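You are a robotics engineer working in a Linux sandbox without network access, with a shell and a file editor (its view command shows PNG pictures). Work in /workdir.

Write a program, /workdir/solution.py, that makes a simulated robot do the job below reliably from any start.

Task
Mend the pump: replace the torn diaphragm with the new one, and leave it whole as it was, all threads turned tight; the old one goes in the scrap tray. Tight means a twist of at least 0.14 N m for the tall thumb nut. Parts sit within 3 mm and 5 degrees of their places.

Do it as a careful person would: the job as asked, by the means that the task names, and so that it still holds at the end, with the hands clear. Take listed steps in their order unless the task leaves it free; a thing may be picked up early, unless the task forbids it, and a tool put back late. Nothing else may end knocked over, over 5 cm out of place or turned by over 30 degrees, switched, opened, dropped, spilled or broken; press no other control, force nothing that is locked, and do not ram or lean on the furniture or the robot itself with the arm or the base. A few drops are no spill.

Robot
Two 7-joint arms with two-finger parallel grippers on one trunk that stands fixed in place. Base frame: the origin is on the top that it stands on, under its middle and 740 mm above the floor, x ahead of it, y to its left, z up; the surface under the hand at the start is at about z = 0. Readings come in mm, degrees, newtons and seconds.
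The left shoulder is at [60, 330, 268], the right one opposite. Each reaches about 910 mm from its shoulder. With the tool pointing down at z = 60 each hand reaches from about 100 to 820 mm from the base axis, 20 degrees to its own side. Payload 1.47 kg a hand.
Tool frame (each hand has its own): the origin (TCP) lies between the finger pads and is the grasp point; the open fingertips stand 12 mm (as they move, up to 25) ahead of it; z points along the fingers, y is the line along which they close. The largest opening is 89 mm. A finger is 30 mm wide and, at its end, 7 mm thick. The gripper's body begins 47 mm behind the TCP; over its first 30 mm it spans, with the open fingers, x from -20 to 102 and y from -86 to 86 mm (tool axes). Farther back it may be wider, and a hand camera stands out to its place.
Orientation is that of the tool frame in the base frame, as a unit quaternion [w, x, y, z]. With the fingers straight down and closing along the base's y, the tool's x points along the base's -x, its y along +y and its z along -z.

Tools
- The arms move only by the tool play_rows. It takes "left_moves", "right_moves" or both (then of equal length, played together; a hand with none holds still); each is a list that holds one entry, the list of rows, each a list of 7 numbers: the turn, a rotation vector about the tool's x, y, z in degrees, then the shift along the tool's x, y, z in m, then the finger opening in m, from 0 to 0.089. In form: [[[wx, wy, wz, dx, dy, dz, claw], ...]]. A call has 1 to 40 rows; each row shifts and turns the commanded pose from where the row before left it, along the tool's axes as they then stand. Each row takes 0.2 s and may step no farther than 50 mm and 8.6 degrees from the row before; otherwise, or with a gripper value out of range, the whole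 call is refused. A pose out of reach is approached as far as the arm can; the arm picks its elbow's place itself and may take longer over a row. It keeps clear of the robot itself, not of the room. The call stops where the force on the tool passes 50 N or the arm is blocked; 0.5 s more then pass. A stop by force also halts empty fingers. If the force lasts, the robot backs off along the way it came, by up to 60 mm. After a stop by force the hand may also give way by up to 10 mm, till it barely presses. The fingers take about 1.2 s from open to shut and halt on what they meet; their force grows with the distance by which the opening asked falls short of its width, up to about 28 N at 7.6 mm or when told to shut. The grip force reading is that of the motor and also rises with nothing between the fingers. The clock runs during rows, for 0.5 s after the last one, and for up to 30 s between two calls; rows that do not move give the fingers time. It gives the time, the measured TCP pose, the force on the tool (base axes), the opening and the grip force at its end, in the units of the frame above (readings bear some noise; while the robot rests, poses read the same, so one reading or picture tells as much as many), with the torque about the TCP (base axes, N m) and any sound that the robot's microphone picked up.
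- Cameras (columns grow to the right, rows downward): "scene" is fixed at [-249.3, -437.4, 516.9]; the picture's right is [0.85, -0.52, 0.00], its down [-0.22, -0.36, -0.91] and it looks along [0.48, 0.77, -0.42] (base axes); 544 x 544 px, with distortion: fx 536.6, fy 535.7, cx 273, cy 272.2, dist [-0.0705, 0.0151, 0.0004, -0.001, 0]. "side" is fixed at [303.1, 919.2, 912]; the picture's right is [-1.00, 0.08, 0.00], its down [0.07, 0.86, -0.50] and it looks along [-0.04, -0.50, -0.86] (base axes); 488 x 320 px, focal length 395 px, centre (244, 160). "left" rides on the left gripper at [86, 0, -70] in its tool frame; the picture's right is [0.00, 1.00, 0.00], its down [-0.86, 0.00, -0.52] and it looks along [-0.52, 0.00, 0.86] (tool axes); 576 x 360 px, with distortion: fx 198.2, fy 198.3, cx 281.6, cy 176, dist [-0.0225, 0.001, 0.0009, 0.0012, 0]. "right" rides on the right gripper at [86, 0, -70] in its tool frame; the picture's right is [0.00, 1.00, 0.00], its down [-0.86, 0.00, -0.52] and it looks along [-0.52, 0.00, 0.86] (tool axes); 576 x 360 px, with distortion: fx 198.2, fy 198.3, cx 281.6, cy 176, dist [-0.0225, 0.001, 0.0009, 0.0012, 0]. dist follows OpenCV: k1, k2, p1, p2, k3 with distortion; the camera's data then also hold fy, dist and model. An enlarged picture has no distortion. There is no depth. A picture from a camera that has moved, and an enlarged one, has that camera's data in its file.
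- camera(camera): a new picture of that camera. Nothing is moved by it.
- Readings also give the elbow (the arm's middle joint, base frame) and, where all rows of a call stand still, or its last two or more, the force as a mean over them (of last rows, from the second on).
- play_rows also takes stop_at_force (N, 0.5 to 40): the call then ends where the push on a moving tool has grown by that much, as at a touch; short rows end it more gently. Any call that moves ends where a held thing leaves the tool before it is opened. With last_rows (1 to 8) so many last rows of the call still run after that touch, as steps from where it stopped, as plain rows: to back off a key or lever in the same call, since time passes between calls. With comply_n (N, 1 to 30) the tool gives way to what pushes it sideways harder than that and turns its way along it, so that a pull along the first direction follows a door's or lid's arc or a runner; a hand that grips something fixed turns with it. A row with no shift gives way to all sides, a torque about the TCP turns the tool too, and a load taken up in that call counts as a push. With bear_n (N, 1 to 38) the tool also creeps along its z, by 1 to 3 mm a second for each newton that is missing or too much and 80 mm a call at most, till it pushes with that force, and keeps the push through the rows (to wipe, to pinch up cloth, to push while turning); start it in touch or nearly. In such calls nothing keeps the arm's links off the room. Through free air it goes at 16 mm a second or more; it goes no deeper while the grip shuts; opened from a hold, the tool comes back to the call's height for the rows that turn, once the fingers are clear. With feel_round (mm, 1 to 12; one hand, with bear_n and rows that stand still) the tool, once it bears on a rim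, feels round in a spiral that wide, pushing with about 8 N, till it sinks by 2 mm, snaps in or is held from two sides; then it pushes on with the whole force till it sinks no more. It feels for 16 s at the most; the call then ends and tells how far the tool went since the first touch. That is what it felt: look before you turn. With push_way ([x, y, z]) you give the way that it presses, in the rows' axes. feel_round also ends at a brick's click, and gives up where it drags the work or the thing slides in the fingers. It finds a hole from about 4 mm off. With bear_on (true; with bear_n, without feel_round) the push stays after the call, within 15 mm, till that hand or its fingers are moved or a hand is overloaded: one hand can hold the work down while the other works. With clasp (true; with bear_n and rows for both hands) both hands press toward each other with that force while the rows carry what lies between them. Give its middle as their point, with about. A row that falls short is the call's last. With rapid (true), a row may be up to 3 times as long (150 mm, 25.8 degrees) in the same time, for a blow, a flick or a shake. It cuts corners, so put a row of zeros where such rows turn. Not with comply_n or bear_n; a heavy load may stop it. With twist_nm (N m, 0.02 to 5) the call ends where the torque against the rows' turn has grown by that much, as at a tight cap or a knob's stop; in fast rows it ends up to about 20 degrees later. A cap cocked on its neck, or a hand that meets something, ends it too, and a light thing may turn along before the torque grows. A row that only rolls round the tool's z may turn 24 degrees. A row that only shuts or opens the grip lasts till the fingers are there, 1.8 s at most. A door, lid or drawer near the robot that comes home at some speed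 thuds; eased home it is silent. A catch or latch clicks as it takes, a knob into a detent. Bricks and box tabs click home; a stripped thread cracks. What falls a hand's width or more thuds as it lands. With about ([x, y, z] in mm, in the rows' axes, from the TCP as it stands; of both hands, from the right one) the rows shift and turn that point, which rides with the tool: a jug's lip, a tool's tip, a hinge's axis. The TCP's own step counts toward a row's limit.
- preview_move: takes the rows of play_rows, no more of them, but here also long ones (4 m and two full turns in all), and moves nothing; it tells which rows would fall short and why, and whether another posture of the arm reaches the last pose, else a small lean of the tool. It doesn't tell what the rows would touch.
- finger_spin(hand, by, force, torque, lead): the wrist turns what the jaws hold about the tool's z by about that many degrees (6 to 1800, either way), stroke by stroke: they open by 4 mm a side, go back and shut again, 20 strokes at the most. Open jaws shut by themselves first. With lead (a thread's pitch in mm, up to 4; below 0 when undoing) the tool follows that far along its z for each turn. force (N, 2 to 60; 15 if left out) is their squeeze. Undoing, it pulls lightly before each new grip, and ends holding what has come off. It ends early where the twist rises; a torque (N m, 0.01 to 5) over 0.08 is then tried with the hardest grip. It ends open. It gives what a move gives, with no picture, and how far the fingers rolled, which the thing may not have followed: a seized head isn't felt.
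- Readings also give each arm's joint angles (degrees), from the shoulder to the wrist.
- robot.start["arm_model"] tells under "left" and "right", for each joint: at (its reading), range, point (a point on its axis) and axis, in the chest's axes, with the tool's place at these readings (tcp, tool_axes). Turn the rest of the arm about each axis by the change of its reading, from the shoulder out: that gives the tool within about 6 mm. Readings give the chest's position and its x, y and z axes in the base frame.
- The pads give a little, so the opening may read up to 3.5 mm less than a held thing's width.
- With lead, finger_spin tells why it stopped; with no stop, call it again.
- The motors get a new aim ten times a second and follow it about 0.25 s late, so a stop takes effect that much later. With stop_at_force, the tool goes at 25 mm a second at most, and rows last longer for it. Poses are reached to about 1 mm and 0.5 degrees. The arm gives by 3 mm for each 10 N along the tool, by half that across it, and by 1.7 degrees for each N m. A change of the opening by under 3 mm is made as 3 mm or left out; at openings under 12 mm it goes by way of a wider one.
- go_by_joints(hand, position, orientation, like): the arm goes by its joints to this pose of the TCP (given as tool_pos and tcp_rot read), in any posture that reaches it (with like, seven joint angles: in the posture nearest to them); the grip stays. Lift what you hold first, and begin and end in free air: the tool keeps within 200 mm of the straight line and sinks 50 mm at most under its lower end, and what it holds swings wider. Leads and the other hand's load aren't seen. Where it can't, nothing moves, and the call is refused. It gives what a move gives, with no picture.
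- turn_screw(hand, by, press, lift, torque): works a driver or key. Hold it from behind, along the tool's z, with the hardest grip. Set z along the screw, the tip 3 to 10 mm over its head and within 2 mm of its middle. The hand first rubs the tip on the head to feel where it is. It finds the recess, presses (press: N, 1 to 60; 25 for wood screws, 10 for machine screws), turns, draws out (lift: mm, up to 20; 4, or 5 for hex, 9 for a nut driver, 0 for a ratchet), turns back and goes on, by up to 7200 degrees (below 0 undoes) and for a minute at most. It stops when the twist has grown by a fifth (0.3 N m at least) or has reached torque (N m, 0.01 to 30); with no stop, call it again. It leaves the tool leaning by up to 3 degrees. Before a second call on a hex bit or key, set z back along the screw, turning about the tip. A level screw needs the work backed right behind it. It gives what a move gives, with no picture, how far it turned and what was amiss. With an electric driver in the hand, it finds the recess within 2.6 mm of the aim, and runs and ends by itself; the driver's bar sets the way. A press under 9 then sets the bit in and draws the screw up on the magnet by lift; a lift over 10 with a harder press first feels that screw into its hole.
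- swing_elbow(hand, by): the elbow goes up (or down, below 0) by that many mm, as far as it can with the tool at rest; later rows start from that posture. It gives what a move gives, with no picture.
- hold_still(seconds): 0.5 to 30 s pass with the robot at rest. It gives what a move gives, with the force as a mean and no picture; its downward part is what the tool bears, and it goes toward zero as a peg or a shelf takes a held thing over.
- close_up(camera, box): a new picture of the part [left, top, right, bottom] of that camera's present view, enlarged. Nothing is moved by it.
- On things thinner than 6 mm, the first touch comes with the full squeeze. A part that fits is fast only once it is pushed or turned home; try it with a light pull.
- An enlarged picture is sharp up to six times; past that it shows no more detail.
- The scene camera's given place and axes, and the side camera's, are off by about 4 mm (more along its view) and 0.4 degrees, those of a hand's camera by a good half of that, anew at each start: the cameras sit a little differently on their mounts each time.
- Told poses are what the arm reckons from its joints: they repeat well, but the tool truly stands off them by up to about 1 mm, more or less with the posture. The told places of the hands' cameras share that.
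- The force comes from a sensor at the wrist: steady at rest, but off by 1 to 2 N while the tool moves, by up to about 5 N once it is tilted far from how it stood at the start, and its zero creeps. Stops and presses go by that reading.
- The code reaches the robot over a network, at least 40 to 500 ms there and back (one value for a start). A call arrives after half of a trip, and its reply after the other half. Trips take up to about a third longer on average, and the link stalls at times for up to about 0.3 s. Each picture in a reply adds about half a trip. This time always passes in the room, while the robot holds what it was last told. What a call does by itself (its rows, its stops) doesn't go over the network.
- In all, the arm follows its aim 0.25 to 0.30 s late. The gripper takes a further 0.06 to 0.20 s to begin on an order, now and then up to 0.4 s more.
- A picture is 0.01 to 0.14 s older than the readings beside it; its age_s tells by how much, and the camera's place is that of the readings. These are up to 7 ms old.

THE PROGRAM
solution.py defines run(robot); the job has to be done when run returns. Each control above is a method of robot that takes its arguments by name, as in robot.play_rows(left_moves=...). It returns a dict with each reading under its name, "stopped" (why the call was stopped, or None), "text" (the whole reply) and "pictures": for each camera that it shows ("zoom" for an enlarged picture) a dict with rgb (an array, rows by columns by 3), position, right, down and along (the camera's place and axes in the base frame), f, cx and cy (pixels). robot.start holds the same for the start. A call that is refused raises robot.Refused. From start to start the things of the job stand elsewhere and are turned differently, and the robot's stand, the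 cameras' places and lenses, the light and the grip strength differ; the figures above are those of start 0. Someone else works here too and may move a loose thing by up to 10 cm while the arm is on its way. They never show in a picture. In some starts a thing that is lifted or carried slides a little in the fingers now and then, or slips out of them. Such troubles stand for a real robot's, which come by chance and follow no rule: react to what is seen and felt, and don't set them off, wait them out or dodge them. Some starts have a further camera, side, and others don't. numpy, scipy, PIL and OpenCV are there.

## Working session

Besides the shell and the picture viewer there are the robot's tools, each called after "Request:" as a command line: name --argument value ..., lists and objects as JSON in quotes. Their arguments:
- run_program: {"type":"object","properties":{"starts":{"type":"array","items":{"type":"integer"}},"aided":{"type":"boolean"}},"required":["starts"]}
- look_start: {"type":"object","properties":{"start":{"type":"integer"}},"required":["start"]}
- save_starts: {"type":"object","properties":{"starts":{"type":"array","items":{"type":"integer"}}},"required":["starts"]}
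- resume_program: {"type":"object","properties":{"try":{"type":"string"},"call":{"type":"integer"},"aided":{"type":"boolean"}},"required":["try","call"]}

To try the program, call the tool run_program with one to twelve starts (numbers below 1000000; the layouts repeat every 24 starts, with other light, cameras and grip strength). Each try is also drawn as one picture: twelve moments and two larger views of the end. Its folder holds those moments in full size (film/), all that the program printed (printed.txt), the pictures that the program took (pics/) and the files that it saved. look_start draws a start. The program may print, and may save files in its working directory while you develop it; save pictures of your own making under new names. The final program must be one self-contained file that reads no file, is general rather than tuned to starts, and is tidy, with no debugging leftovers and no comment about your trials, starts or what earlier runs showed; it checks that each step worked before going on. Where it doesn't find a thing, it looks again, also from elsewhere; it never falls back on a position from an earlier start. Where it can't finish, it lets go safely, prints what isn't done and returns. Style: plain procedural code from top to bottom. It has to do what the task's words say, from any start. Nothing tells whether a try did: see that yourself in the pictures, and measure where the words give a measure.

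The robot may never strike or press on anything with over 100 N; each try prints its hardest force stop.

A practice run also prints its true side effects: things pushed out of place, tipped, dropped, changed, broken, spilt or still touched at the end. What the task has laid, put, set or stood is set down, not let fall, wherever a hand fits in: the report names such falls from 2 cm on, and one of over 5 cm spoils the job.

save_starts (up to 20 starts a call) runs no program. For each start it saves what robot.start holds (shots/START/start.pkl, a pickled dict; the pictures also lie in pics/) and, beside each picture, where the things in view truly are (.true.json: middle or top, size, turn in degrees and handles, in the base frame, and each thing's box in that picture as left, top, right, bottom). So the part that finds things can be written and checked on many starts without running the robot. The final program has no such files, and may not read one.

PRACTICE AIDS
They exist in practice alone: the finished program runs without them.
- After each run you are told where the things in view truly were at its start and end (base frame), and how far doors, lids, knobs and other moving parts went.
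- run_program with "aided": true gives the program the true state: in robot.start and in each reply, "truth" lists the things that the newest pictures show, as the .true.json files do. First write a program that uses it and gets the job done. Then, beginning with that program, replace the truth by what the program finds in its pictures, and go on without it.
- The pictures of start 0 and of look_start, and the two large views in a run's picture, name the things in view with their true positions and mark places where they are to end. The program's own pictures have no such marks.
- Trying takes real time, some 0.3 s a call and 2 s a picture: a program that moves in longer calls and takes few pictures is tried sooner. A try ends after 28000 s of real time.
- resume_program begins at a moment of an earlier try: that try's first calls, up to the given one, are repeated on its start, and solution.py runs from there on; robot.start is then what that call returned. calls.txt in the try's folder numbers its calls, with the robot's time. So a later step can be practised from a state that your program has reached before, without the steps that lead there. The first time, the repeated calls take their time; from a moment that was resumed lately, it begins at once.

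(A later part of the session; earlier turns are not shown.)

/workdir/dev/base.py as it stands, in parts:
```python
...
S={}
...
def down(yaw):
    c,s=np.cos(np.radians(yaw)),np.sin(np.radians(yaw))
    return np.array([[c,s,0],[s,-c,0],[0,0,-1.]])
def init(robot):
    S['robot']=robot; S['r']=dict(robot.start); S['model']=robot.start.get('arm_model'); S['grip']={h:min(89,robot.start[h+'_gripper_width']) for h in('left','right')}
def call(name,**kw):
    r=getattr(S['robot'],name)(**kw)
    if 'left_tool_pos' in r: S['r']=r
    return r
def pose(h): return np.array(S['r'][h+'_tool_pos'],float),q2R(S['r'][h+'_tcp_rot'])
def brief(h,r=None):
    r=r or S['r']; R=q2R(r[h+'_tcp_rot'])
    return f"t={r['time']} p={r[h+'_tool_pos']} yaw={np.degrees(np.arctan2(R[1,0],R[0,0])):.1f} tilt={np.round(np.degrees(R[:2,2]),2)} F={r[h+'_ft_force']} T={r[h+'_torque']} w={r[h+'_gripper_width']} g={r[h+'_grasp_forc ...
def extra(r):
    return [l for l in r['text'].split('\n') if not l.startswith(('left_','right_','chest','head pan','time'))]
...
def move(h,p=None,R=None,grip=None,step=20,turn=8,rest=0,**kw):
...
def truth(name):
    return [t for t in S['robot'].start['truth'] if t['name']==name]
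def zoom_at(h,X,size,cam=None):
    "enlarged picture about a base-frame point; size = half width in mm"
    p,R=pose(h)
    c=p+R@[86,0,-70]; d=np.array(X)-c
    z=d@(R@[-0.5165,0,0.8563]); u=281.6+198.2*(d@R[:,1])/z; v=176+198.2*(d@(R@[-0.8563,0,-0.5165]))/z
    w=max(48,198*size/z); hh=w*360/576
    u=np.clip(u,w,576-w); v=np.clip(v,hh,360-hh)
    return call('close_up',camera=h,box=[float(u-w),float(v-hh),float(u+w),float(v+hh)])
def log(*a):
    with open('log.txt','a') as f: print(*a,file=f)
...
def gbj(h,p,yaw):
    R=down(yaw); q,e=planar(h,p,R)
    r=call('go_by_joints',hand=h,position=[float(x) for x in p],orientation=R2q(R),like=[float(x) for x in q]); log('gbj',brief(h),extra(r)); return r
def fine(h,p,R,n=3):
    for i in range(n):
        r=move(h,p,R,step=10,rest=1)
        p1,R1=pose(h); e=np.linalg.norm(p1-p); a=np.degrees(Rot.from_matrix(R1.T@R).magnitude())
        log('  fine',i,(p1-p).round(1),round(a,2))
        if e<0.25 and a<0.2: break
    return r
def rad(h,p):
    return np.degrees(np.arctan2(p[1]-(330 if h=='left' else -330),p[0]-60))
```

View /tmp/a.png

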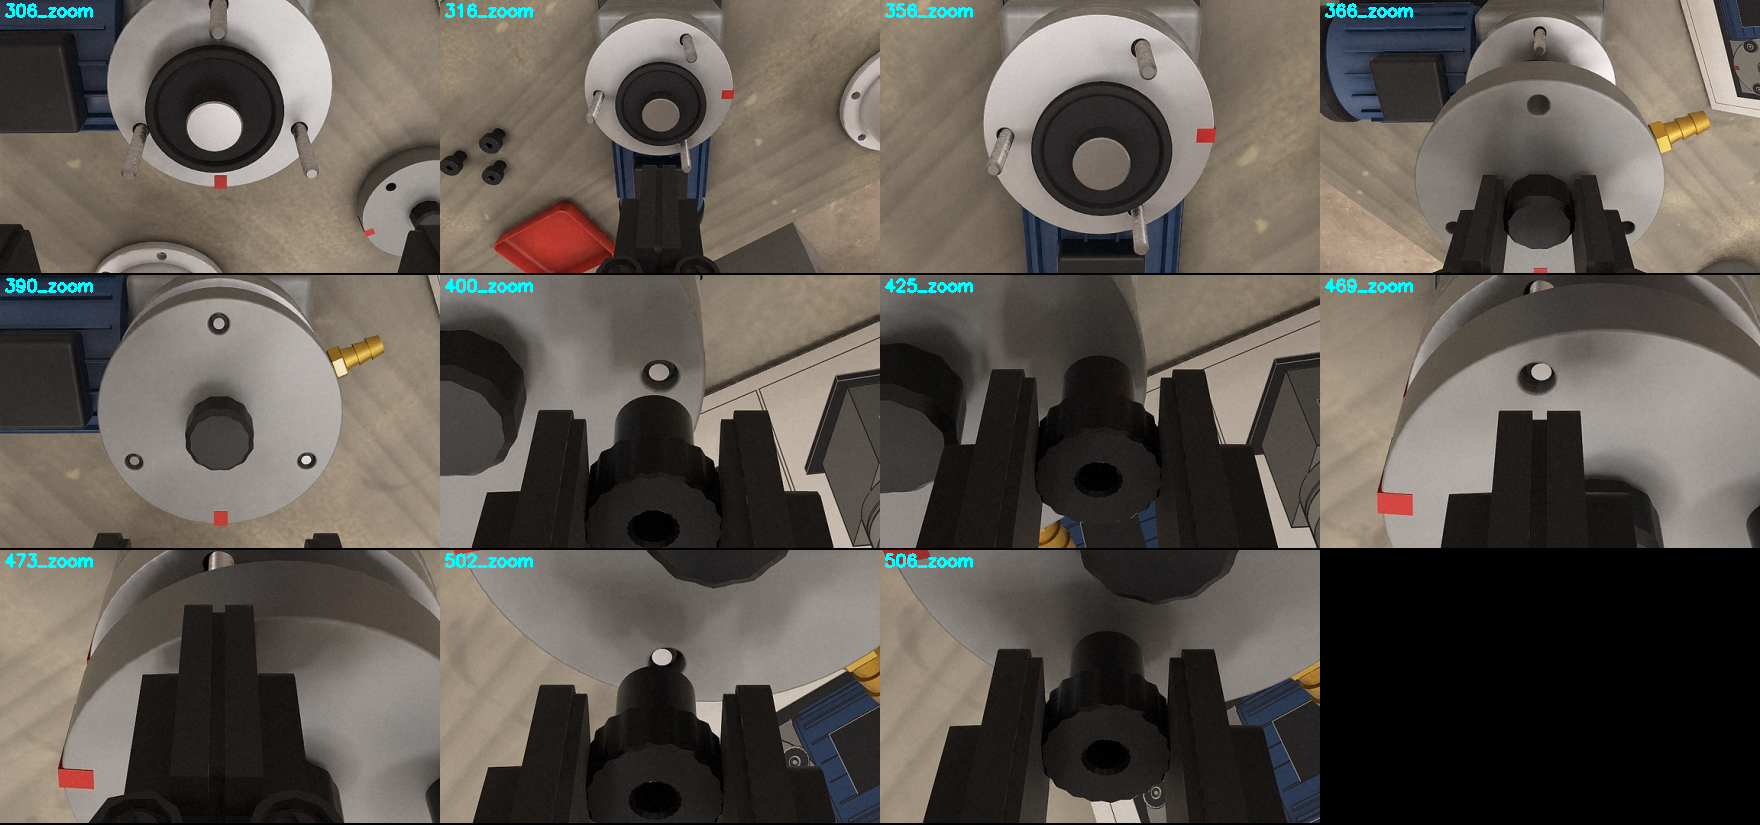

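```bash
cd /workdir && ls && ls dev runs && cat dev/base.py && cat dev/vis.py
```

```text
dev
mont.py
pics
runs
shots
show.py
solution.py
start0
summ.py
dev:
base.py
e1.py
e2.py
e3.py
e4.py
e5.py
model4.py
vis.py

runs:
003_start23
004_start4
005_start4
006_start20
006_start21
006_start22
006_start23
006_start3
006_start8
007_start4
008_start4
009_start4
import numpy as np, cv2, time, pickle
from scipy.spatial.transform import Rotation as Rot
S={}
def q2R(q): return Rot.from_quat([q[1],q[2],q[3],q[0]]).as_matrix()
def R2q(R):
    q=Rot.from_matrix(R).as_quat(); return [float(q[3]),float(q[0]),float(q[1]),float(q[2])]
def down(yaw):
    c,s=np.cos(np.radians(yaw)),np.sin(np.radians(yaw))
    return np.array([[c,s,0],[s,-c,0],[0,0,-1.]])
def init(robot):
    S['robot']=robot; S['r']=dict(robot.start); S['model']=robot.start.get('arm_model'); S['grip']={h:min(89,robot.start[h+'_gripper_width']) for h in('left','right')}
def call(name,**kw):
    r=getattr(S['robot'],name)(**kw)
    if 'left_tool_pos' in r: S['r']=r
    return r
def pose(h): return np.array(S['r'][h+'_tool_pos'],float),q2R(S['r'][h+'_tcp_rot'])
def brief(h,r=None):
    r=r or S['r']; R=q2R(r[h+'_tcp_rot'])
    return f"t={r['time']} p={r[h+'_tool_pos']} yaw={np.degrees(np.arctan2(R[1,0],R[0,0])):.1f} tilt={np.round(np.degrees(R[:2,2]),2)} F={r[h+'_ft_force']} T={r[h+'_torque']} w={r[h+'_gripper_width']} g={r[h+'_grasp_force']} q={r[h+'_joint angles']} stop={r['stopped']}"
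def extra(r):
    return [l for l in r['text'].split('\n') if not l.startswith(('left_','right_','chest','head pan','time'))]
def rows_to(p0,R0,p1,R1,grip,step=20,turn=8):
    rv=Rot.from_matrix(R0.T@R1).as_rotvec()
    n=max(1,int(np.ceil(max(np.linalg.norm(p1-p0)/step,np.degrees(np.linalg.norm(rv))/turn))))
    rows=[]
    for i in range(n):
        Ri=R0@Rot.from_rotvec(rv*i/n).as_matrix()
        rows.append([*map(float,np.degrees(rv)/n),*map(float,Ri.T@(p1-p0)/n/1000),grip/1000])
    return rows
def move(h,p=None,R=None,grip=None,step=20,turn=8,rest=0,**kw):
    p0,R0=pose(h)
    if grip is not None: S['grip'][h]=grip
    g=S['grip'][h]
    rows=rows_to(p0,R0,p0 if p is None else np.array(p,float),R0 if R is None else R,g,step,turn)+[[0]*6+[g/1000]]*rest
    while rows:
        r=call('play_rows',**{h+'_moves':[rows[:40]]},**kw); rows=rows[40:]
        if r['stopped']: break
    return r
def fk(h,q):
    m=S['model'][h]; R=np.eye(3); t=np.zeros(3); P=[];A=[]
    for i in range(7):
        a=np.array(m['axis'][i]); a=a/np.linalg.norm(a); p=np.array(m['point'][i])+[0,0,268]
        P.append(R@p+t); A.append(R@a)
        Ri=Rot.from_rotvec(a*np.radians(q[i]-m['at'][i])).as_matrix()
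        t=t+R@(p-Ri@p); R=R@Ri
    return R@(np.array(m['tcp'])+[0,0,268])+t, R@np.array(m['tool_axes']).T, np.array(P), np.array(A)
def ik(h,p,R,q0,fix=(2,)):
    q=np.array(q0,float); free=[i for i in range(7) if i not in fix]
    for it in range(200):
        pp,RR,P,A=fk(h,q)
        e=np.r_[p-pp,200*Rot.from_matrix(R@RR.T).as_rotvec()]
        if np.linalg.norm(e)<1e-3: break
        J=np.vstack([np.cross(A,pp-P).T,200*A.T])[:,free]
        d=np.degrees(J.T@np.linalg.solve(J@J.T+25*np.eye(6),e)); d*=min(1,15/np.abs(d).max())
        q[free]+=d
    return (q+180)%360-180, np.linalg.norm(e)
def planar(h,p,R):
    sg=-1 if h=='left' else 1
    b=np.array([60,-330*sg]); a=np.degrees(np.arctan2(*(np.array(p[:2])-b)[::-1]))
    yaw=np.degrees(np.arctan2(R[1,0],R[0,0]))
    return ik(h,np.array(p,float),R,[sg*a,-20,0,130,0,70,(sg*(a-yaw)+180)%360-180])
def truth(name):
    return [t for t in S['robot'].start['truth'] if t['name']==name]
def zoom_at(h,X,size,cam=None):
    "enlarged picture about a base-frame point; size = half width in mm"
    p,R=pose(h)
    c=p+R@[86,0,-70]; d=np.array(X)-c
    z=d@(R@[-0.5165,0,0.8563]); u=281.6+198.2*(d@R[:,1])/z; v=176+198.2*(d@(R@[-0.8563,0,-0.5165]))/z
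    w=max(48,198*size/z); hh=w*360/576
    u=np.clip(u,w,576-w); v=np.clip(v,hh,360-hh)
    return call('close_up',camera=h,box=[float(u-w),float(v-hh),float(u+w),float(v+hh)])
def log(*a):
    with open('log.txt','a') as f: print(*a,file=f)
def tr(name,r):
    return [(t['centre'],t['yaw'],t['tilt']) for t in r.get('truth',[]) if t['name']==name]
def gbj(h,p,yaw):
    R=down(yaw); q,e=planar(h,p,R)
    r=call('go_by_joints',hand=h,position=[float(x) for x in p],orientation=R2q(R),like=[float(x) for x in q]); log('gbj',brief(h),extra(r)); return r
def fine(h,p,R,n=3):
    for i in range(n):
        r=move(h,p,R,step=10,rest=1)
        p1,R1=pose(h); e=np.linalg.norm(p1-p); a=np.degrees(Rot.from_matrix(R1.T@R).magnitude())
        log('  fine',i,(p1-p).round(1),round(a,2))
        if e<0.25 and a<0.2: break
    return r
def rad(h,p):
    return np.degrees(np.arctan2(p[1]-(330 if h=='left' else -330),p[0]-60))
import numpy as np, cv2, json, pickle, glob, os
def project(c,X):
    d=np.asarray(X,float)-c['position']
    z=d@np.array(c['along']); zz=np.maximum(z,1e-3)
    x=d@np.array(c['right'])/zz; y=d@np.array(c['down'])/zz
    r2=np.minimum(x*x+y*y,6)
    if c.get('dist') is not None:
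        k1,k2,p1,p2,k3=c['dist']; g=1+k1*r2+k2*r2*r2+k3*r2**3
        x,y=x*g+2*p1*x*y+p2*(r2+2*x*x), y*g+p1*(r2+2*y*y)+2*p2*x*y
    uv=np.stack([c['f']*x+c['cx'],c.get('fy',c['f'])*y+c['cy']],-1)
    uv[z<1]=-1e4
    return uv
def loadpic(f):
    c=json.load(open(f[:-4]+'.json'))
    for k in('position','right','down','along'): c[k]=np.array(c[k])
    c['rgb']=cv2.imread(f)[:,:,::-1].copy(); return c
def start(s): return pickle.load(open(f'/workdir/shots/{s}/start.pkl','rb'))
def things(s):
    th={}
    for f in glob.glob(f'/workdir/shots/{s}/pics/*.true.json'):
        for t in json.load(open(f))['things']:
            th.setdefault(t['name'],{})[tuple(t.get('centre',t.get('top')))]=t
    return {k:list(v.values()) for k,v in th.items()}
def topview(c,x0,x1,y0,y1,res,z=0):
    xs=np.arange(x1,x0,-res); ys=np.arange(y1,y0,-res)
    X=np.stack([*np.meshgrid(xs,ys,indexing='ij'),np.full((len(xs),len(ys)),z)],-1)
    uv=project(c,X).astype(np.float32)
    return cv2.remap(c['rgb'],uv[...,0],uv[...,1],cv2.INTER_LINEAR)
```

```bash
cd /workdir && cat dev/model4.py; echo ------; cat dev/e3.py | head -150; echo -----; cat dev/e4.py | head -150; echo ----; cat dev/e5.py
```

```text
MODEL4={'left': {'at': [-56.4, -17.86, 18.67, 102.63, 5.64, 94.32, 141.85], 'range': [[-175.0, 175.0], [-116.0, 118.0], [-175.0, 175.0], [-3.0, 181.0], [-175.0, 175.0], [-95.0, 178.0], [-175.0, 175.0]], 'point': [[60.0, 330.0, 0.0], [60.0, 330.0, 0.0], [10.3, 255.1, 278.9], [50.5, 285.3, 294.2], [319.2, 486.6, 396.9], [319.2, 486.6, 396.9], [378.9, 533.6, 299.9]], 'axis': [[0.0, 0.0, -1.0], [-0.8329, 0.5534, 0.0], [0.1698, 0.2555, -0.9518], [-0.6205, 0.778, 0.0982], [-0.7842, -0.6159, -0.0754], [-0.6177, 0.7864, 0.0002], [0.0001, -0.0002, 1.0]], 'slides': [False, False, False, False, False, False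, False], 'tcp': [378.9, 533.6, 150.1], 'tool_axes': [[-1.0, 0.0, 0.0001], [0.0, 1.0, 0.0002], [-0.0001, 0.0002, -1.0]]}, 'right': {'at': [35.17, 12.82, 7.93, 82.34, -1.78, 84.99, -136.96], 'range': [[-175.0, 175.0], [-116.0, 118.0], [-175.0, 175.0], [-3.0, 181.0], [-175.0, 175.0], [-95.0, 178.0], [-175.0, 175.0]], 'point': [[60.0, -330.0, 0.0], [60.0, -330.0, 0.0], [113.1, -292.6, 285.7], [150.4, -257.4, 274.2], [406.3, -21.6, 321.3], [406.3, -21.6, 321.3], [461.8, 30.2, 224.3]], 'axis': [[0.0, 0.0, 1.0], [-0.5759, 0.8175, 0.0], [0.1814, 0.1278, 0.9751], [-0.6804, 0.7322, 0.0306], [0.7279, 0.6801, -0.0878], [-0.6827, 0.7307, -0.0003], [-0.0002, -0.0006, -1.0]], 'slides': [False, False, False, False, False, False, False], 'tcp': [461.8, 30.1, 74.5], 'tool_axes': [[-1.0, -0.0003, 0.0002], [-0.0003, 1.0, -0.0006], [-0.0002, -0.0006, -1.0]]}}
------
def put(h,P,yaw,zt,op):
    p,R=pose(h)
    move(h,[p[0],p[1],270],R,step=15)
    gbj(h,[P[0],P[1],270],yaw); R=down(yaw)
    move(h,[P[0],P[1],zt+15],R,step=30)
    zoom_at(h,[P[0],P[1],zt-5],75)
    r=move(h,[P[0],P[1],zt-8],R,step=3,stop_at_force=4); log('put',brief(h),extra(r))
    r=move(h,grip=op,rest=1); log('open',brief(h),extra(r))
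    p,R=pose(h)
    move(h,p+[0,0,45],R,rest=1)
    zoom_at(h,[P[0],P[1],15],75)
    r=call('camera',camera=h); log([(t['name'],t.get('centre'),t.get('size'),t['yaw'],t.get('tilt'),t.get('foot_top_z')) for t in r['truth']])
    move(h,[P[0],P[1],270],R,step=40)
def run(robot):
    init(robot); h='left'
    C=np.array(truth('valve plate')[0]['centre'],float); py=truth('valve plate')[0]['yaw']
    nuts=[np.array(t['centre'],float) for t in truth('tall thumb nut')]
    gbj(h,[C[0],C[1],300],0)
    for y,z in((0,230),(70,230),(-70,230),(0,300),(140,260)):
        gbj(h,[C[0],C[1],z],y); call('hold_still',seconds=0.5); zoom_at(h,[C[0],C[1],140],100)
        if y==0: call('camera',camera=h)
    spots=[(490,420),(495,465),(540,455)]
    for N,P in zip(nuts,spots):
        a=rad(h,N)
        gbj(h,[N[0],N[1],230],a-100); R=down(a-100)
        move(h,grip=34)
        fine(h,np.array([N[0],N[1],181.]),R)
        for k in range(14):
            t=time.time()
            rows=[[0,0,0,0,0,0,0.0]]+[[0,0,-20,0,0,-20/360/1000,0.0]]*10
            r=call('play_rows',left_moves=[rows]); log('turn',k,brief(h),extra(r)[1:],round(time.time()-t,1))
            if k>=6:
                p,R1=pose(h)
                r=move(h,p+[0,0,2.5],R1,grip=0,step=1.25,rest=2); log(' pull',brief(h),r.get(h+'_mean force'))
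                if abs(r[h+'_ft_force'][2])<2: break
                rows=[[0,0,0,0,0,0.0025,0.0]]
            else: rows=[]
            rows+=[[0,0,0,0,0,0,0.031]]+[[0,0,20,0,0,0,0.031]]*10
            r=call('play_rows',left_moves=[rows]); log(' back',brief(h),tr('tall thumb nut',r),round(time.time()-t,1))
        S['grip'][h]=0
        zoom_at(h,N+[0,0,10],40)
        p,R1=pose(h); r=move(h,p+[0,0,16],R1,step=5,rest=1); log('lift',brief(h),extra(r))
        zoom_at(h,N+[0,0,15],40)
        put(h,P,10,40,34)
    for name,z,zt,P,op,yaw in(('head',170,49,(190,130),40,py+90),('plate',146,41,(85,115),36,py+90),('dia',131,30,(434,587),32,py+90)):
        gbj(h,[C[0],C[1],250],yaw); R=down(yaw); move(h,grip=89,rest=1)
        zoom_at(h,[C[0],C[1],130],90)
        fine(h,np.array([C[0],C[1],200.]),R); r=zoom_at(h,[C[0],C[1],130],80)
        log([(t['name'],t.get('centre'),t.get('size'),t['yaw'],t.get('tilt'),t.get('foot_top_z')) for t in r['truth']])
        move(h,grip=op)
        r=move(h,[C[0],C[1],z],R,step=4,stop_at_force=5); log(name,brief(h),extra(r))
        zoom_at(h,[C[0],C[1],z-25],70)
        r=move(h,grip=0,rest=2); log(name,brief(h),extra(r))
        zoom_at(h,[C[0],C[1],z-25],70)
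        p,R1=pose(h)
        for dz in (5,20,40,60):
            r=move(h,p+[0,0,dz],R1,step=5,rest=2); log(' up',brief(h),extra(r)[:-1])
            if dz>=40: zoom_at(h,[C[0],C[1],z+dz-45],85)
        put(h,P,rad(h,P),zt,op)
    for y,z in((0,230),(70,200),(-70,200)):
        gbj(h,[C[0],C[1],z],y); move(h,grip=89,rest=1); zoom_at(h,[C[0],C[1],120],90)
-----
def alltruth(r): log([(t['name'],t.get('centre'),t.get('size'),t['yaw'],t.get('tilt'),t.get('foot_top_z')) for t in r['truth'] if 'diaph' in t['name'] or 'plate' in t['name']])
def put(h,P,yaw,zt,op):
    p,R=pose(h)
    move(h,[p[0],p[1],270],R,step=15)
    gbj(h,[P[0],P[1],270],yaw); R=down(yaw)
    move(h,[P[0],P[1],zt+15],R,step=30)
    zoom_at(h,[P[0],P[1],zt-5],75)
    r=move(h,[P[0],P[1],zt-8],R,step=3,stop_at_force=3); log('put',brief(h),extra(r))
    r=move(h,grip=op,rest=1); log('open',brief(h),extra(r))
    p,R=pose(h)
    move(h,p+[0,0,45],R,grip=op); move(h,grip=89,rest=1)
    r=zoom_at(h,[P[0],P[1],15],75); alltruth(r)
    move(h,[P[0],P[1],270],R,step=40)
def run(robot):
    init(robot); h='left'; S['model']=MODEL4
    C=np.array([318,300.]); py=-84
    for name,z,zt,P,op,yaw in(('plate',147,42,(85,115),25,py),('dia',131,33,(434,587),28,py+90)):
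        gbj(h,[C[0],C[1],250],yaw); R=down(yaw); move(h,grip=89,rest=1)
        zoom_at(h,[C[0],C[1],120],90)
        fine(h,np.array([C[0],C[1],200.]),R,1); r=zoom_at(h,[C[0],C[1],120],80); alltruth(r)
        move(h,grip=op)
        r=move(h,[C[0],C[1],z],R,step=4,stop_at_force=5); log(name,brief(h),extra(r))
        zoom_at(h,[C[0],C[1],z-25],70)
        r=move(h,grip=0,rest=2); log(name,brief(h),extra(r))
        zoom_at(h,[C[0],C[1],z-25],70); call('close_up',camera='side',box=[170,170,240,240])
        p,R1=pose(h)
        for dz in (5,20,40,60):
            r=move(h,p+[0,0,dz],R1,step=5,rest=2); log(' up',brief(h),extra(r)[:-1]); alltruth(r)
            if dz>=60: zoom_at(h,[C[0],C[1],z+dz-45],85)
        put(h,P,rad(h,P),zt,op)
    for y,z in((0,230),(70,200),(-70,200)):
        gbj(h,[C[0],C[1],z],y); move(h,grip=89,rest=1); zoom_at(h,[C[0],C[1],120],90)
    gbj(h,[150,150,300],-60); gbj(h,[-132,125,200],-170); R=down(-170); move(h,grip=89,rest=1)
    zoom_at(h,[-132,125,25],110)
    move(h,[-132,125,100],R,rest=1); zoom_at(h,[-132,125,25],70)
    move(h,grip=32); r=move(h,[-132,125,46],R,step=4,stop_at_force=5); log('new',brief(h),extra(r))
    r=move(h,grip=0,rest=2); log('new',brief(h),extra(r)); zoom_at(h,[-132,125,25],60)
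    move(h,[-132,125,250],R,rest=1); zoom_at(h,[-132,125,225],60)
    gbj(h,[150,150,300],-60); gbj(h,[C[0],C[1],230],py+90); R=down(py+90)
    fine(h,np.array([C[0],C[1],190.]),R,2); zoom_at(h,[C[0],C[1],140],90)
    r=move(h,[C[0],C[1],120],R,step=3,stop_at_force=3); log('seat',brief(h),extra(r)); alltruth(r)
    r=move(h,grip=28,rest=1); alltruth(r)
    r=move(h,[C[0],C[1],200],R); move(h,grip=89,rest=1); r=zoom_at(h,[C[0],C[1],120],80); alltruth(r)
----
def tl(r,key): log('    ',[(t.get('centre'),t['yaw'],t.get('tilt')) for t in r['truth'] if key in t['name']])
def b(h): return brief(h).split(' q=')[0]+' '+str(S['r']['stopped'])[:60]
def take(h,P,yaw,z,op):
    gbj(h,[P[0],P[1],270],yaw); R=down(yaw); move(h,grip=op)
    move(h,[P[0],P[1],z+30],R,step=30); fine(h,np.array([P[0],P[1],z]),R,2)
    move(h,grip=0); log('take',b(h)); move(h,[P[0],P[1],270],R,step=30)
def trial(h,C,yaw,z0,z1,offs,key):
    for dx,dy,da in offs:
        R=down(yaw+da); P=np.array([C[0]+dx,C[1]+dy,z0]); fine(h,P,R,2)
        p,_=pose(h)
        r=call('play_rows',left_moves=[[[0,0,0,0,0,0.002,0]]*int((z0-z1)/2)],stop_at_force=4); log('try',dx,dy,da,(p-P).round(1),b(h)); tl(r,key)
        if (dx,dy,da)==offs[-1]: break
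        p,R=pose(h); move(h,[p[0],p[1],z0],R,step=5)
def run(robot):
    init(robot); h='left'; S['model']=MODEL4
    C=np.array([318,300.]); py=-84
    move(h,[318,300,270],down(6))
    take(h,(85.2,114.8),-83.4,42,25); gbj(h,[318,300,240],py); zoom_at(h,[318,300,170],110)
    trial(h,C,py,201,189,[(2.5,0,0),(2,0,0),(1.5,0,0),(-1.5,0,0),(0,2,0),(0,-1.5,0),(0,0,3),(0,0,-2),(0,0,0)],'plate')
    r=move(h,[318,300,140],down(py),step=3,stop_at_force=6); log('plate down',b(h)); tl(r,'plate')
    move(h,grip=25); move(h,[318,300,270],down(py)); r=zoom_at(h,[318,300,120],90); tl(r,'plate')
    take(h,(190,129.4),-57.2,49,40); gbj(h,[318,300,250],5.7); zoom_at(h,[318,300,170],110)
    trial(h,C,5.7,208,196,[(2,0,0),(-1.5,0,0),(0,1.5,0),(0,0,3),(0,0,0)],'head')
    r=move(h,[318,300,160],down(5.7),step=3,stop_at_force=6); log('head down',b(h)); tl(r,'head')
    move(h,grip=40); move(h,[318,300,270],down(5.7)); r=zoom_at(h,[318,300,140],90); tl(r,'head')
    nuts=[(357,304.1),(297.8,333.3),(306.3,262.8)]
    for i,(N,P) in enumerate(zip(nuts,[(490.3,420.1),(495.6,465),(540,455.6)])):
        take(h,P,10,40,34); a=rad(h,N)+100
        gbj(h,[N[0],N[1],230],a); fine(h,np.array([N[0],N[1],212.]),down(a),1); zoom_at(h,[N[0],N[1],165],40)
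        trial(h,N,a,199,179,[[(3,0,0),(2,0,0),(1.5,0,0),(0,2,0),(0,-1.5,0),(0,0,0)],[(0,0,0)],[(1,0,0)]][i],'nut')
        zoom_at(h,[N[0],N[1],160],40)
        if i==2:
            for k in range(4):
                r=call('finger_spin',hand=h,by=1440,lead=1.0,torque=0.2); log('fs',b(h),extra(r)); tl(r,'nut')
                if r['stopped']: break
            continue
        for k in range(14):
            rows=[[0,0,0,0,0,0,0.0]]+[[0,0,20,0,0,20/360/1000,0.0]]*10
            if k>=9: rows=[[0,0,0,0,0,0,0.0]]+[[0,0,5,0,0,5/360/1000,0.0]]*39
            y0=pose(h)[1]
            r=call('play_rows',left_moves=[rows],twist_nm=[0.1,0.2][i]); log('turn',k,b(h),extra(r)[:1] if r['stopped'] else ''); tl(r,'nut')
            if r['stopped']:
                for j in range(5):
                    r=call('play_rows',left_moves=[[[0,0,0.7,0,0,0,0]]*2+[[0]*7]*2]); log('  more',b(h)); tl(r,'nut')
                    if abs(r['left_torque'][2])>0.3: break
                break
            n=len(rows)-1
            r=call('play_rows',left_moves=[[[0,0,0,0,0,0,0.031]]+[[0,0,-20 if n==10 else -19.5,0,0,0,0.031]]*10])
        move(h,grip=32); p,R=pose(h); r=move(h,p+[0,0,50],R); tl(r,'nut')
    move(h,grip=32); p,R=pose(h); r=move(h,p+[0,0,80],R); tl(r,'nut')
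```

```bash
cd /workdir && cat > dev/e6.py <<'EOF'
def tl(r,key): log('    ',[(t.get('centre'),t['yaw'],t.get('tilt')) for t in r.get('truth',[]) if key in t['name']])
def b(h): return brief(h).split(' q=')[0]+' '+str(S['r']['stopped'])[:60]
def take(h,P,yaw,z,op):
    gbj(h,[P[0],P[1],270],yaw); R=down(yaw); move(h,grip=op)
    move(h,[P[0],P[1],z+30],R,step=30); fine(h,np.array([P[0],P[1],z]),R,2)
    move(h,grip=0); log('take',b(h)); move(h,[P[0],P[1],z+60],R,step=8); move(h,[P[0],P[1],270],R,step=30)
def put(h,P,yaw,zt,op):
    p,R=pose(h)
    move(h,[p[0],p[1],270],R,step=15)
    gbj(h,[P[0],P[1],270],yaw); R=down(yaw)
    move(h,[P[0],P[1],zt+15],R,step=30)
    r=move(h,[P[0],P[1],zt-8],R,step=3,stop_at_force=4); log('put',b(h))
    r=move(h,grip=op,rest=1)
    p,R=pose(h)
    move(h,[P[0],P[1],270],R,step=40)
    return p
def trial(h,C,yaw,z0,z1,offs,key):
    for dx,dy,da in offs:
        R=down(yaw+da); P=np.array([C[0]+dx,C[1]+dy,z0]); fine(h,P,R,2)
        p,_=pose(h)
        r=call('play_rows',left_moves=[[[0,0,0,0,0,0.002,0]]*int((z0-z1)/2)],stop_at_force=4); log('try',dx,dy,da,(p-P).round(1),b(h)); tl(r,key)
        if (dx,dy,da)==offs[-1]: break
        p,R=pose(h); move(h,[p[0],p[1],z0],R,step=5)
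def undo(h,N):
    a=rad(h,N)
    gbj(h,[N[0],N[1],230],a-100); R=down(a-100)
    move(h,grip=34)
    fine(h,np.array([N[0],N[1],181.]),R)
    for k in range(16):
        rows=[[0,0,0,0,0,0,0.0]]+[[0,0,-20,0,0,-20/360/1000,0.0]]*10
        r=call('play_rows',left_moves=[rows]); log('turn',k,b(h)); tl(r,'nut')
        if k>=8:
            r=call('play_rows',left_moves=[[[0,0,0,0,0,-0.00125,0]]*2+[[0]*7]*2]); log(' pull',b(h),r.get(h+'_mean force'))
            if abs(r[h+'_ft_force'][2])<2.5: break
            rows=[[0,0,0,0,0,0.0025,0.0]]
        else: rows=[]
        rows+=[[0,0,0,0,0,0,0.031]]+[[0,0,20,0,0,0,0.031]]*10
        r=call('play_rows',left_moves=[rows])
    S['grip'][h]=0
    p,R1=pose(h); r=move(h,p+[0,0,16],R1,step=5,rest=1); log('lift',b(h)); tl(r,'nut')
def doup(h,mode):
    if mode=='fs':
        for k in range(5):
            r=call('finger_spin',hand=h,by=1440,lead=1.0,torque=0.2); log('fs',b(h),extra(r)); tl(r,'nut')
            if r['stopped']: break
        return
    for k in range(18):
        rows=[[0,0,0,0,0,0,0.0]]+[[0,0,20,0,0,20/360/1000,0.0]]*10
        kw=dict(twist_nm=0.1)
        if mode=='bear' and k<3: kw['bear_n']=4
        y0=pose(h)[1]
        r=call('play_rows',left_moves=[rows],**kw); log('turn',k,b(h),extra(r)[:2] if r['stopped'] else ''); tl(r,'nut')
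        if r['stopped']:
            for j in range(8):
                r=call('play_rows',left_moves=[[[0,0,1.0,0,0,0,0]]*2+[[0]*7]*2]); log('  more',b(h)); tl(r,'nut')
                if abs(r['left_torque'][2])>0.3: break
            break
        if k<3:
            r=call('play_rows',left_moves=[[[0,0,0,0,0,-0.00125,0]]*2+[[0]*7]*2]); log(' pull',b(h),r.get(h+'_mean force'))
            r=call('play_rows',left_moves=[[[0,0,0,0,0,0.00125,0]]*2]); log(' down',b(h))
        r=call('play_rows',left_moves=[[[0,0,0,0,0,0,0.031]]+[[0,0,-20,0,0,0,0.031]]*10]); log(' back',b(h))
def run(robot):
    init(robot); h='left'
    C=np.array(truth('valve plate')[0]['centre'],float); py=truth('valve plate')[0]['yaw']
    nuts=[np.array(t['centre'],float) for t in truth('tall thumb nut')]
    log(C,py,nuts)
    gbj(h,[C[0],C[1],300],0)
    if abs(C[0]-318)+abs(C[1]-300)>10:
        for i,N in enumerate(nuts):
            undo(h,N); a=rad(h,N)+100
            trial(h,N,a,203,179,[[(3,0,0),(2,0,0),(1.5,0,0),(1,0,0),(0,2,0),(0,-1.5,0),(-1,0,0),(0,0,0)],[(0,0,0)],[(1,0,0)]][i],'nut')
            doup(h,['own','bear','fs'][i])
            move(h,grip=32); p,R=pose(h); r=move(h,p+[0,0,60],R); tl(r,'nut')
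        return
    spots=[(490,420),(495,465),(540,455)]
    for N,P in zip(nuts,spots):
        undo(h,N); put(h,P,10,40,34)
    take(h,C,py+90,170,40); put(h,(190,130),-57,49,40)
    take(h,C,py,147,25); put(h,(85,115),-83,42,25)
    take(h,C,py+90,131,28); put(h,(434,587),rad(h,(434,587)),35,28)
    gbj(h,[150,150,300],-60); take(h,(-132,125),-170,49,32); gbj(h,[150,150,300],-60); put(h,C,py+90,130,28); tl(S['r'],'diaph')
    take(h,(85,115),-83,42,25); gbj(h,[318,300,240],py); zoom_at(h,[318,300,170],110)
    trial(h,C,py,201,189,[(2.5,0,0),(2,0,0),(1.5,0,0),(-1.5,0,0),(0,2,0),(0,-1.5,0),(0,0,3),(0,0,-2),(0,0,0)],'plate')
    r=move(h,[318,300,140],down(py),step=3,stop_at_force=6); log('plate down',b(h)); tl(r,'plate')
    move(h,grip=25); move(h,[318,300,270],down(py)); r=zoom_at(h,[318,300,120],90); tl(r,'plate')
    take(h,(190,130),-57,49,40); gbj(h,[318,300,250],py+90); zoom_at(h,[318,300,170],110)
    trial(h,C,py+90,208,196,[(2,0,0),(-1.5,0,0),(0,1.5,0),(0,0,3),(0,0,0)],'head')
    r=move(h,[318,300,160],down(py+90),step=3,stop_at_force=6); log('head down',b(h)); tl(r,'head')
    move(h,grip=40); move(h,[318,300,270],down(py+90)); r=zoom_at(h,[318,300,140],90); tl(r,'head')
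    for i,(N,P) in enumerate(zip(nuts,spots)):
        take(h,P,10,40,34); a=rad(h,N)+100
        gbj(h,[N[0],N[1],230],a); fine(h,np.array([N[0],N[1],212.]),down(a),1); zoom_at(h,[N[0],N[1],165],40)
        trial(h,N,a,203,179,[(0,0,0)],'nut')
        doup(h,['bear','own','bear'][i])
        move(h,grip=32); p,R=pose(h); r=move(h,p+[0,0,60],R); tl(r,'nut')
    gbj(h,[C[0],C[1],350],0)
EOF
cat dev/base.py dev/e6.py > solution.py
```

```text
(no output)
```

Request:
run_program --starts '[4,12]' --aided true

```text
start 4: the program ran to its end; ended at 802 s after 360 calls; force stops 0; side effects: none; picture: runs/010_start4/film.png
truly, at the start (base frame, mm): vacuum pump middle [312.0, 360.0, 78.0], turned -84.0 degrees; new diaphragm middle [-132.0, 125.0, 25.0], turned -141.0 degrees; valve plate middle [318.0, 300.0, 119.0], turned -84.0 degrees; pump head middle [319.0, 293.0, 139.0], turned -84.0 degrees; tall thumb nut middle [357.0, 304.0, 154.0], turned -84.0 degrees; tall thumb nut middle [298.0, 333.0, 154.0], turned -84.0 degrees; tall thumb nut middle [306.0, 263.0, 154.0], turned -84.0 degrees; scrap top [434.0, 587.0, 4.0], turned -141.0 degrees; pump leaflet middle [501.0, 154.0, 133.0], turned -147.0 degrees; scrap tray middle [434.0, 587.0, 13.0], turned -141.0 degrees
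truly, at the end (base frame, mm):

start 12: the program ran to its end; ended at 552 s after 205 calls; force stops 0; side effects: none; picture: runs/010_start12/film.png
truly, at the start (base frame, mm): vacuum pump middle [320.0, 357.0, 78.0], turned -81.0 degrees; new diaphragm middle [-131.0, 109.0, 25.0], turned -137.0 degrees; valve plate middle [330.0, 298.0, 119.0], turned -81.0 degrees; pump head middle [331.0, 291.0, 139.0], turned -81.0 degrees; tall thumb nut middle [368.0, 304.0, 154.0], turned -81.0 degrees; tall thumb nut middle [308.0, 330.0, 154.0], turned -81.0 degrees; tall thumb nut middle [319.0, 261.0, 154.0], turned -81.0 degrees; scrap top [469.0, 595.0, 4.0], turned -149.0 degrees; pump leaflet middle [391.0, 56.0, 133.0], turned -138.0 degrees; scrap tray middle [469.0, 595.0, 13.0], turned -149.0 degrees
truly, at the end (base frame, mm): vacuum pump middle [320.0, 357.0, 78.0], turned -81.0 degrees; new diaphragm middle [-131.0, 109.0, 25.0], turned -137.0 degrees; valve plate middle [330.0, 298.0, 119.0], turned -81.0 degrees; pump head middle [331.0, 291.0, 139.0], turned -81.0 degrees; tall thumb nut middle [368.0, 304.0, 154.0], turned -59.0 degrees; tall thumb nut middle [308.0, 330.0, 154.0], turned -61.0 degrees; tall thumb nut middle [319.0, 260.0, 160.0], turned 9.0 degrees; scrap top [469.0, 595.0, 4.0], turned -149.0 degrees; pump leaflet middle [391.0, 56.0, 133.0], turned -138.0 degrees; scrap tray middle [469.0, 595.0, 13.0], turned -149.0 degrees
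```

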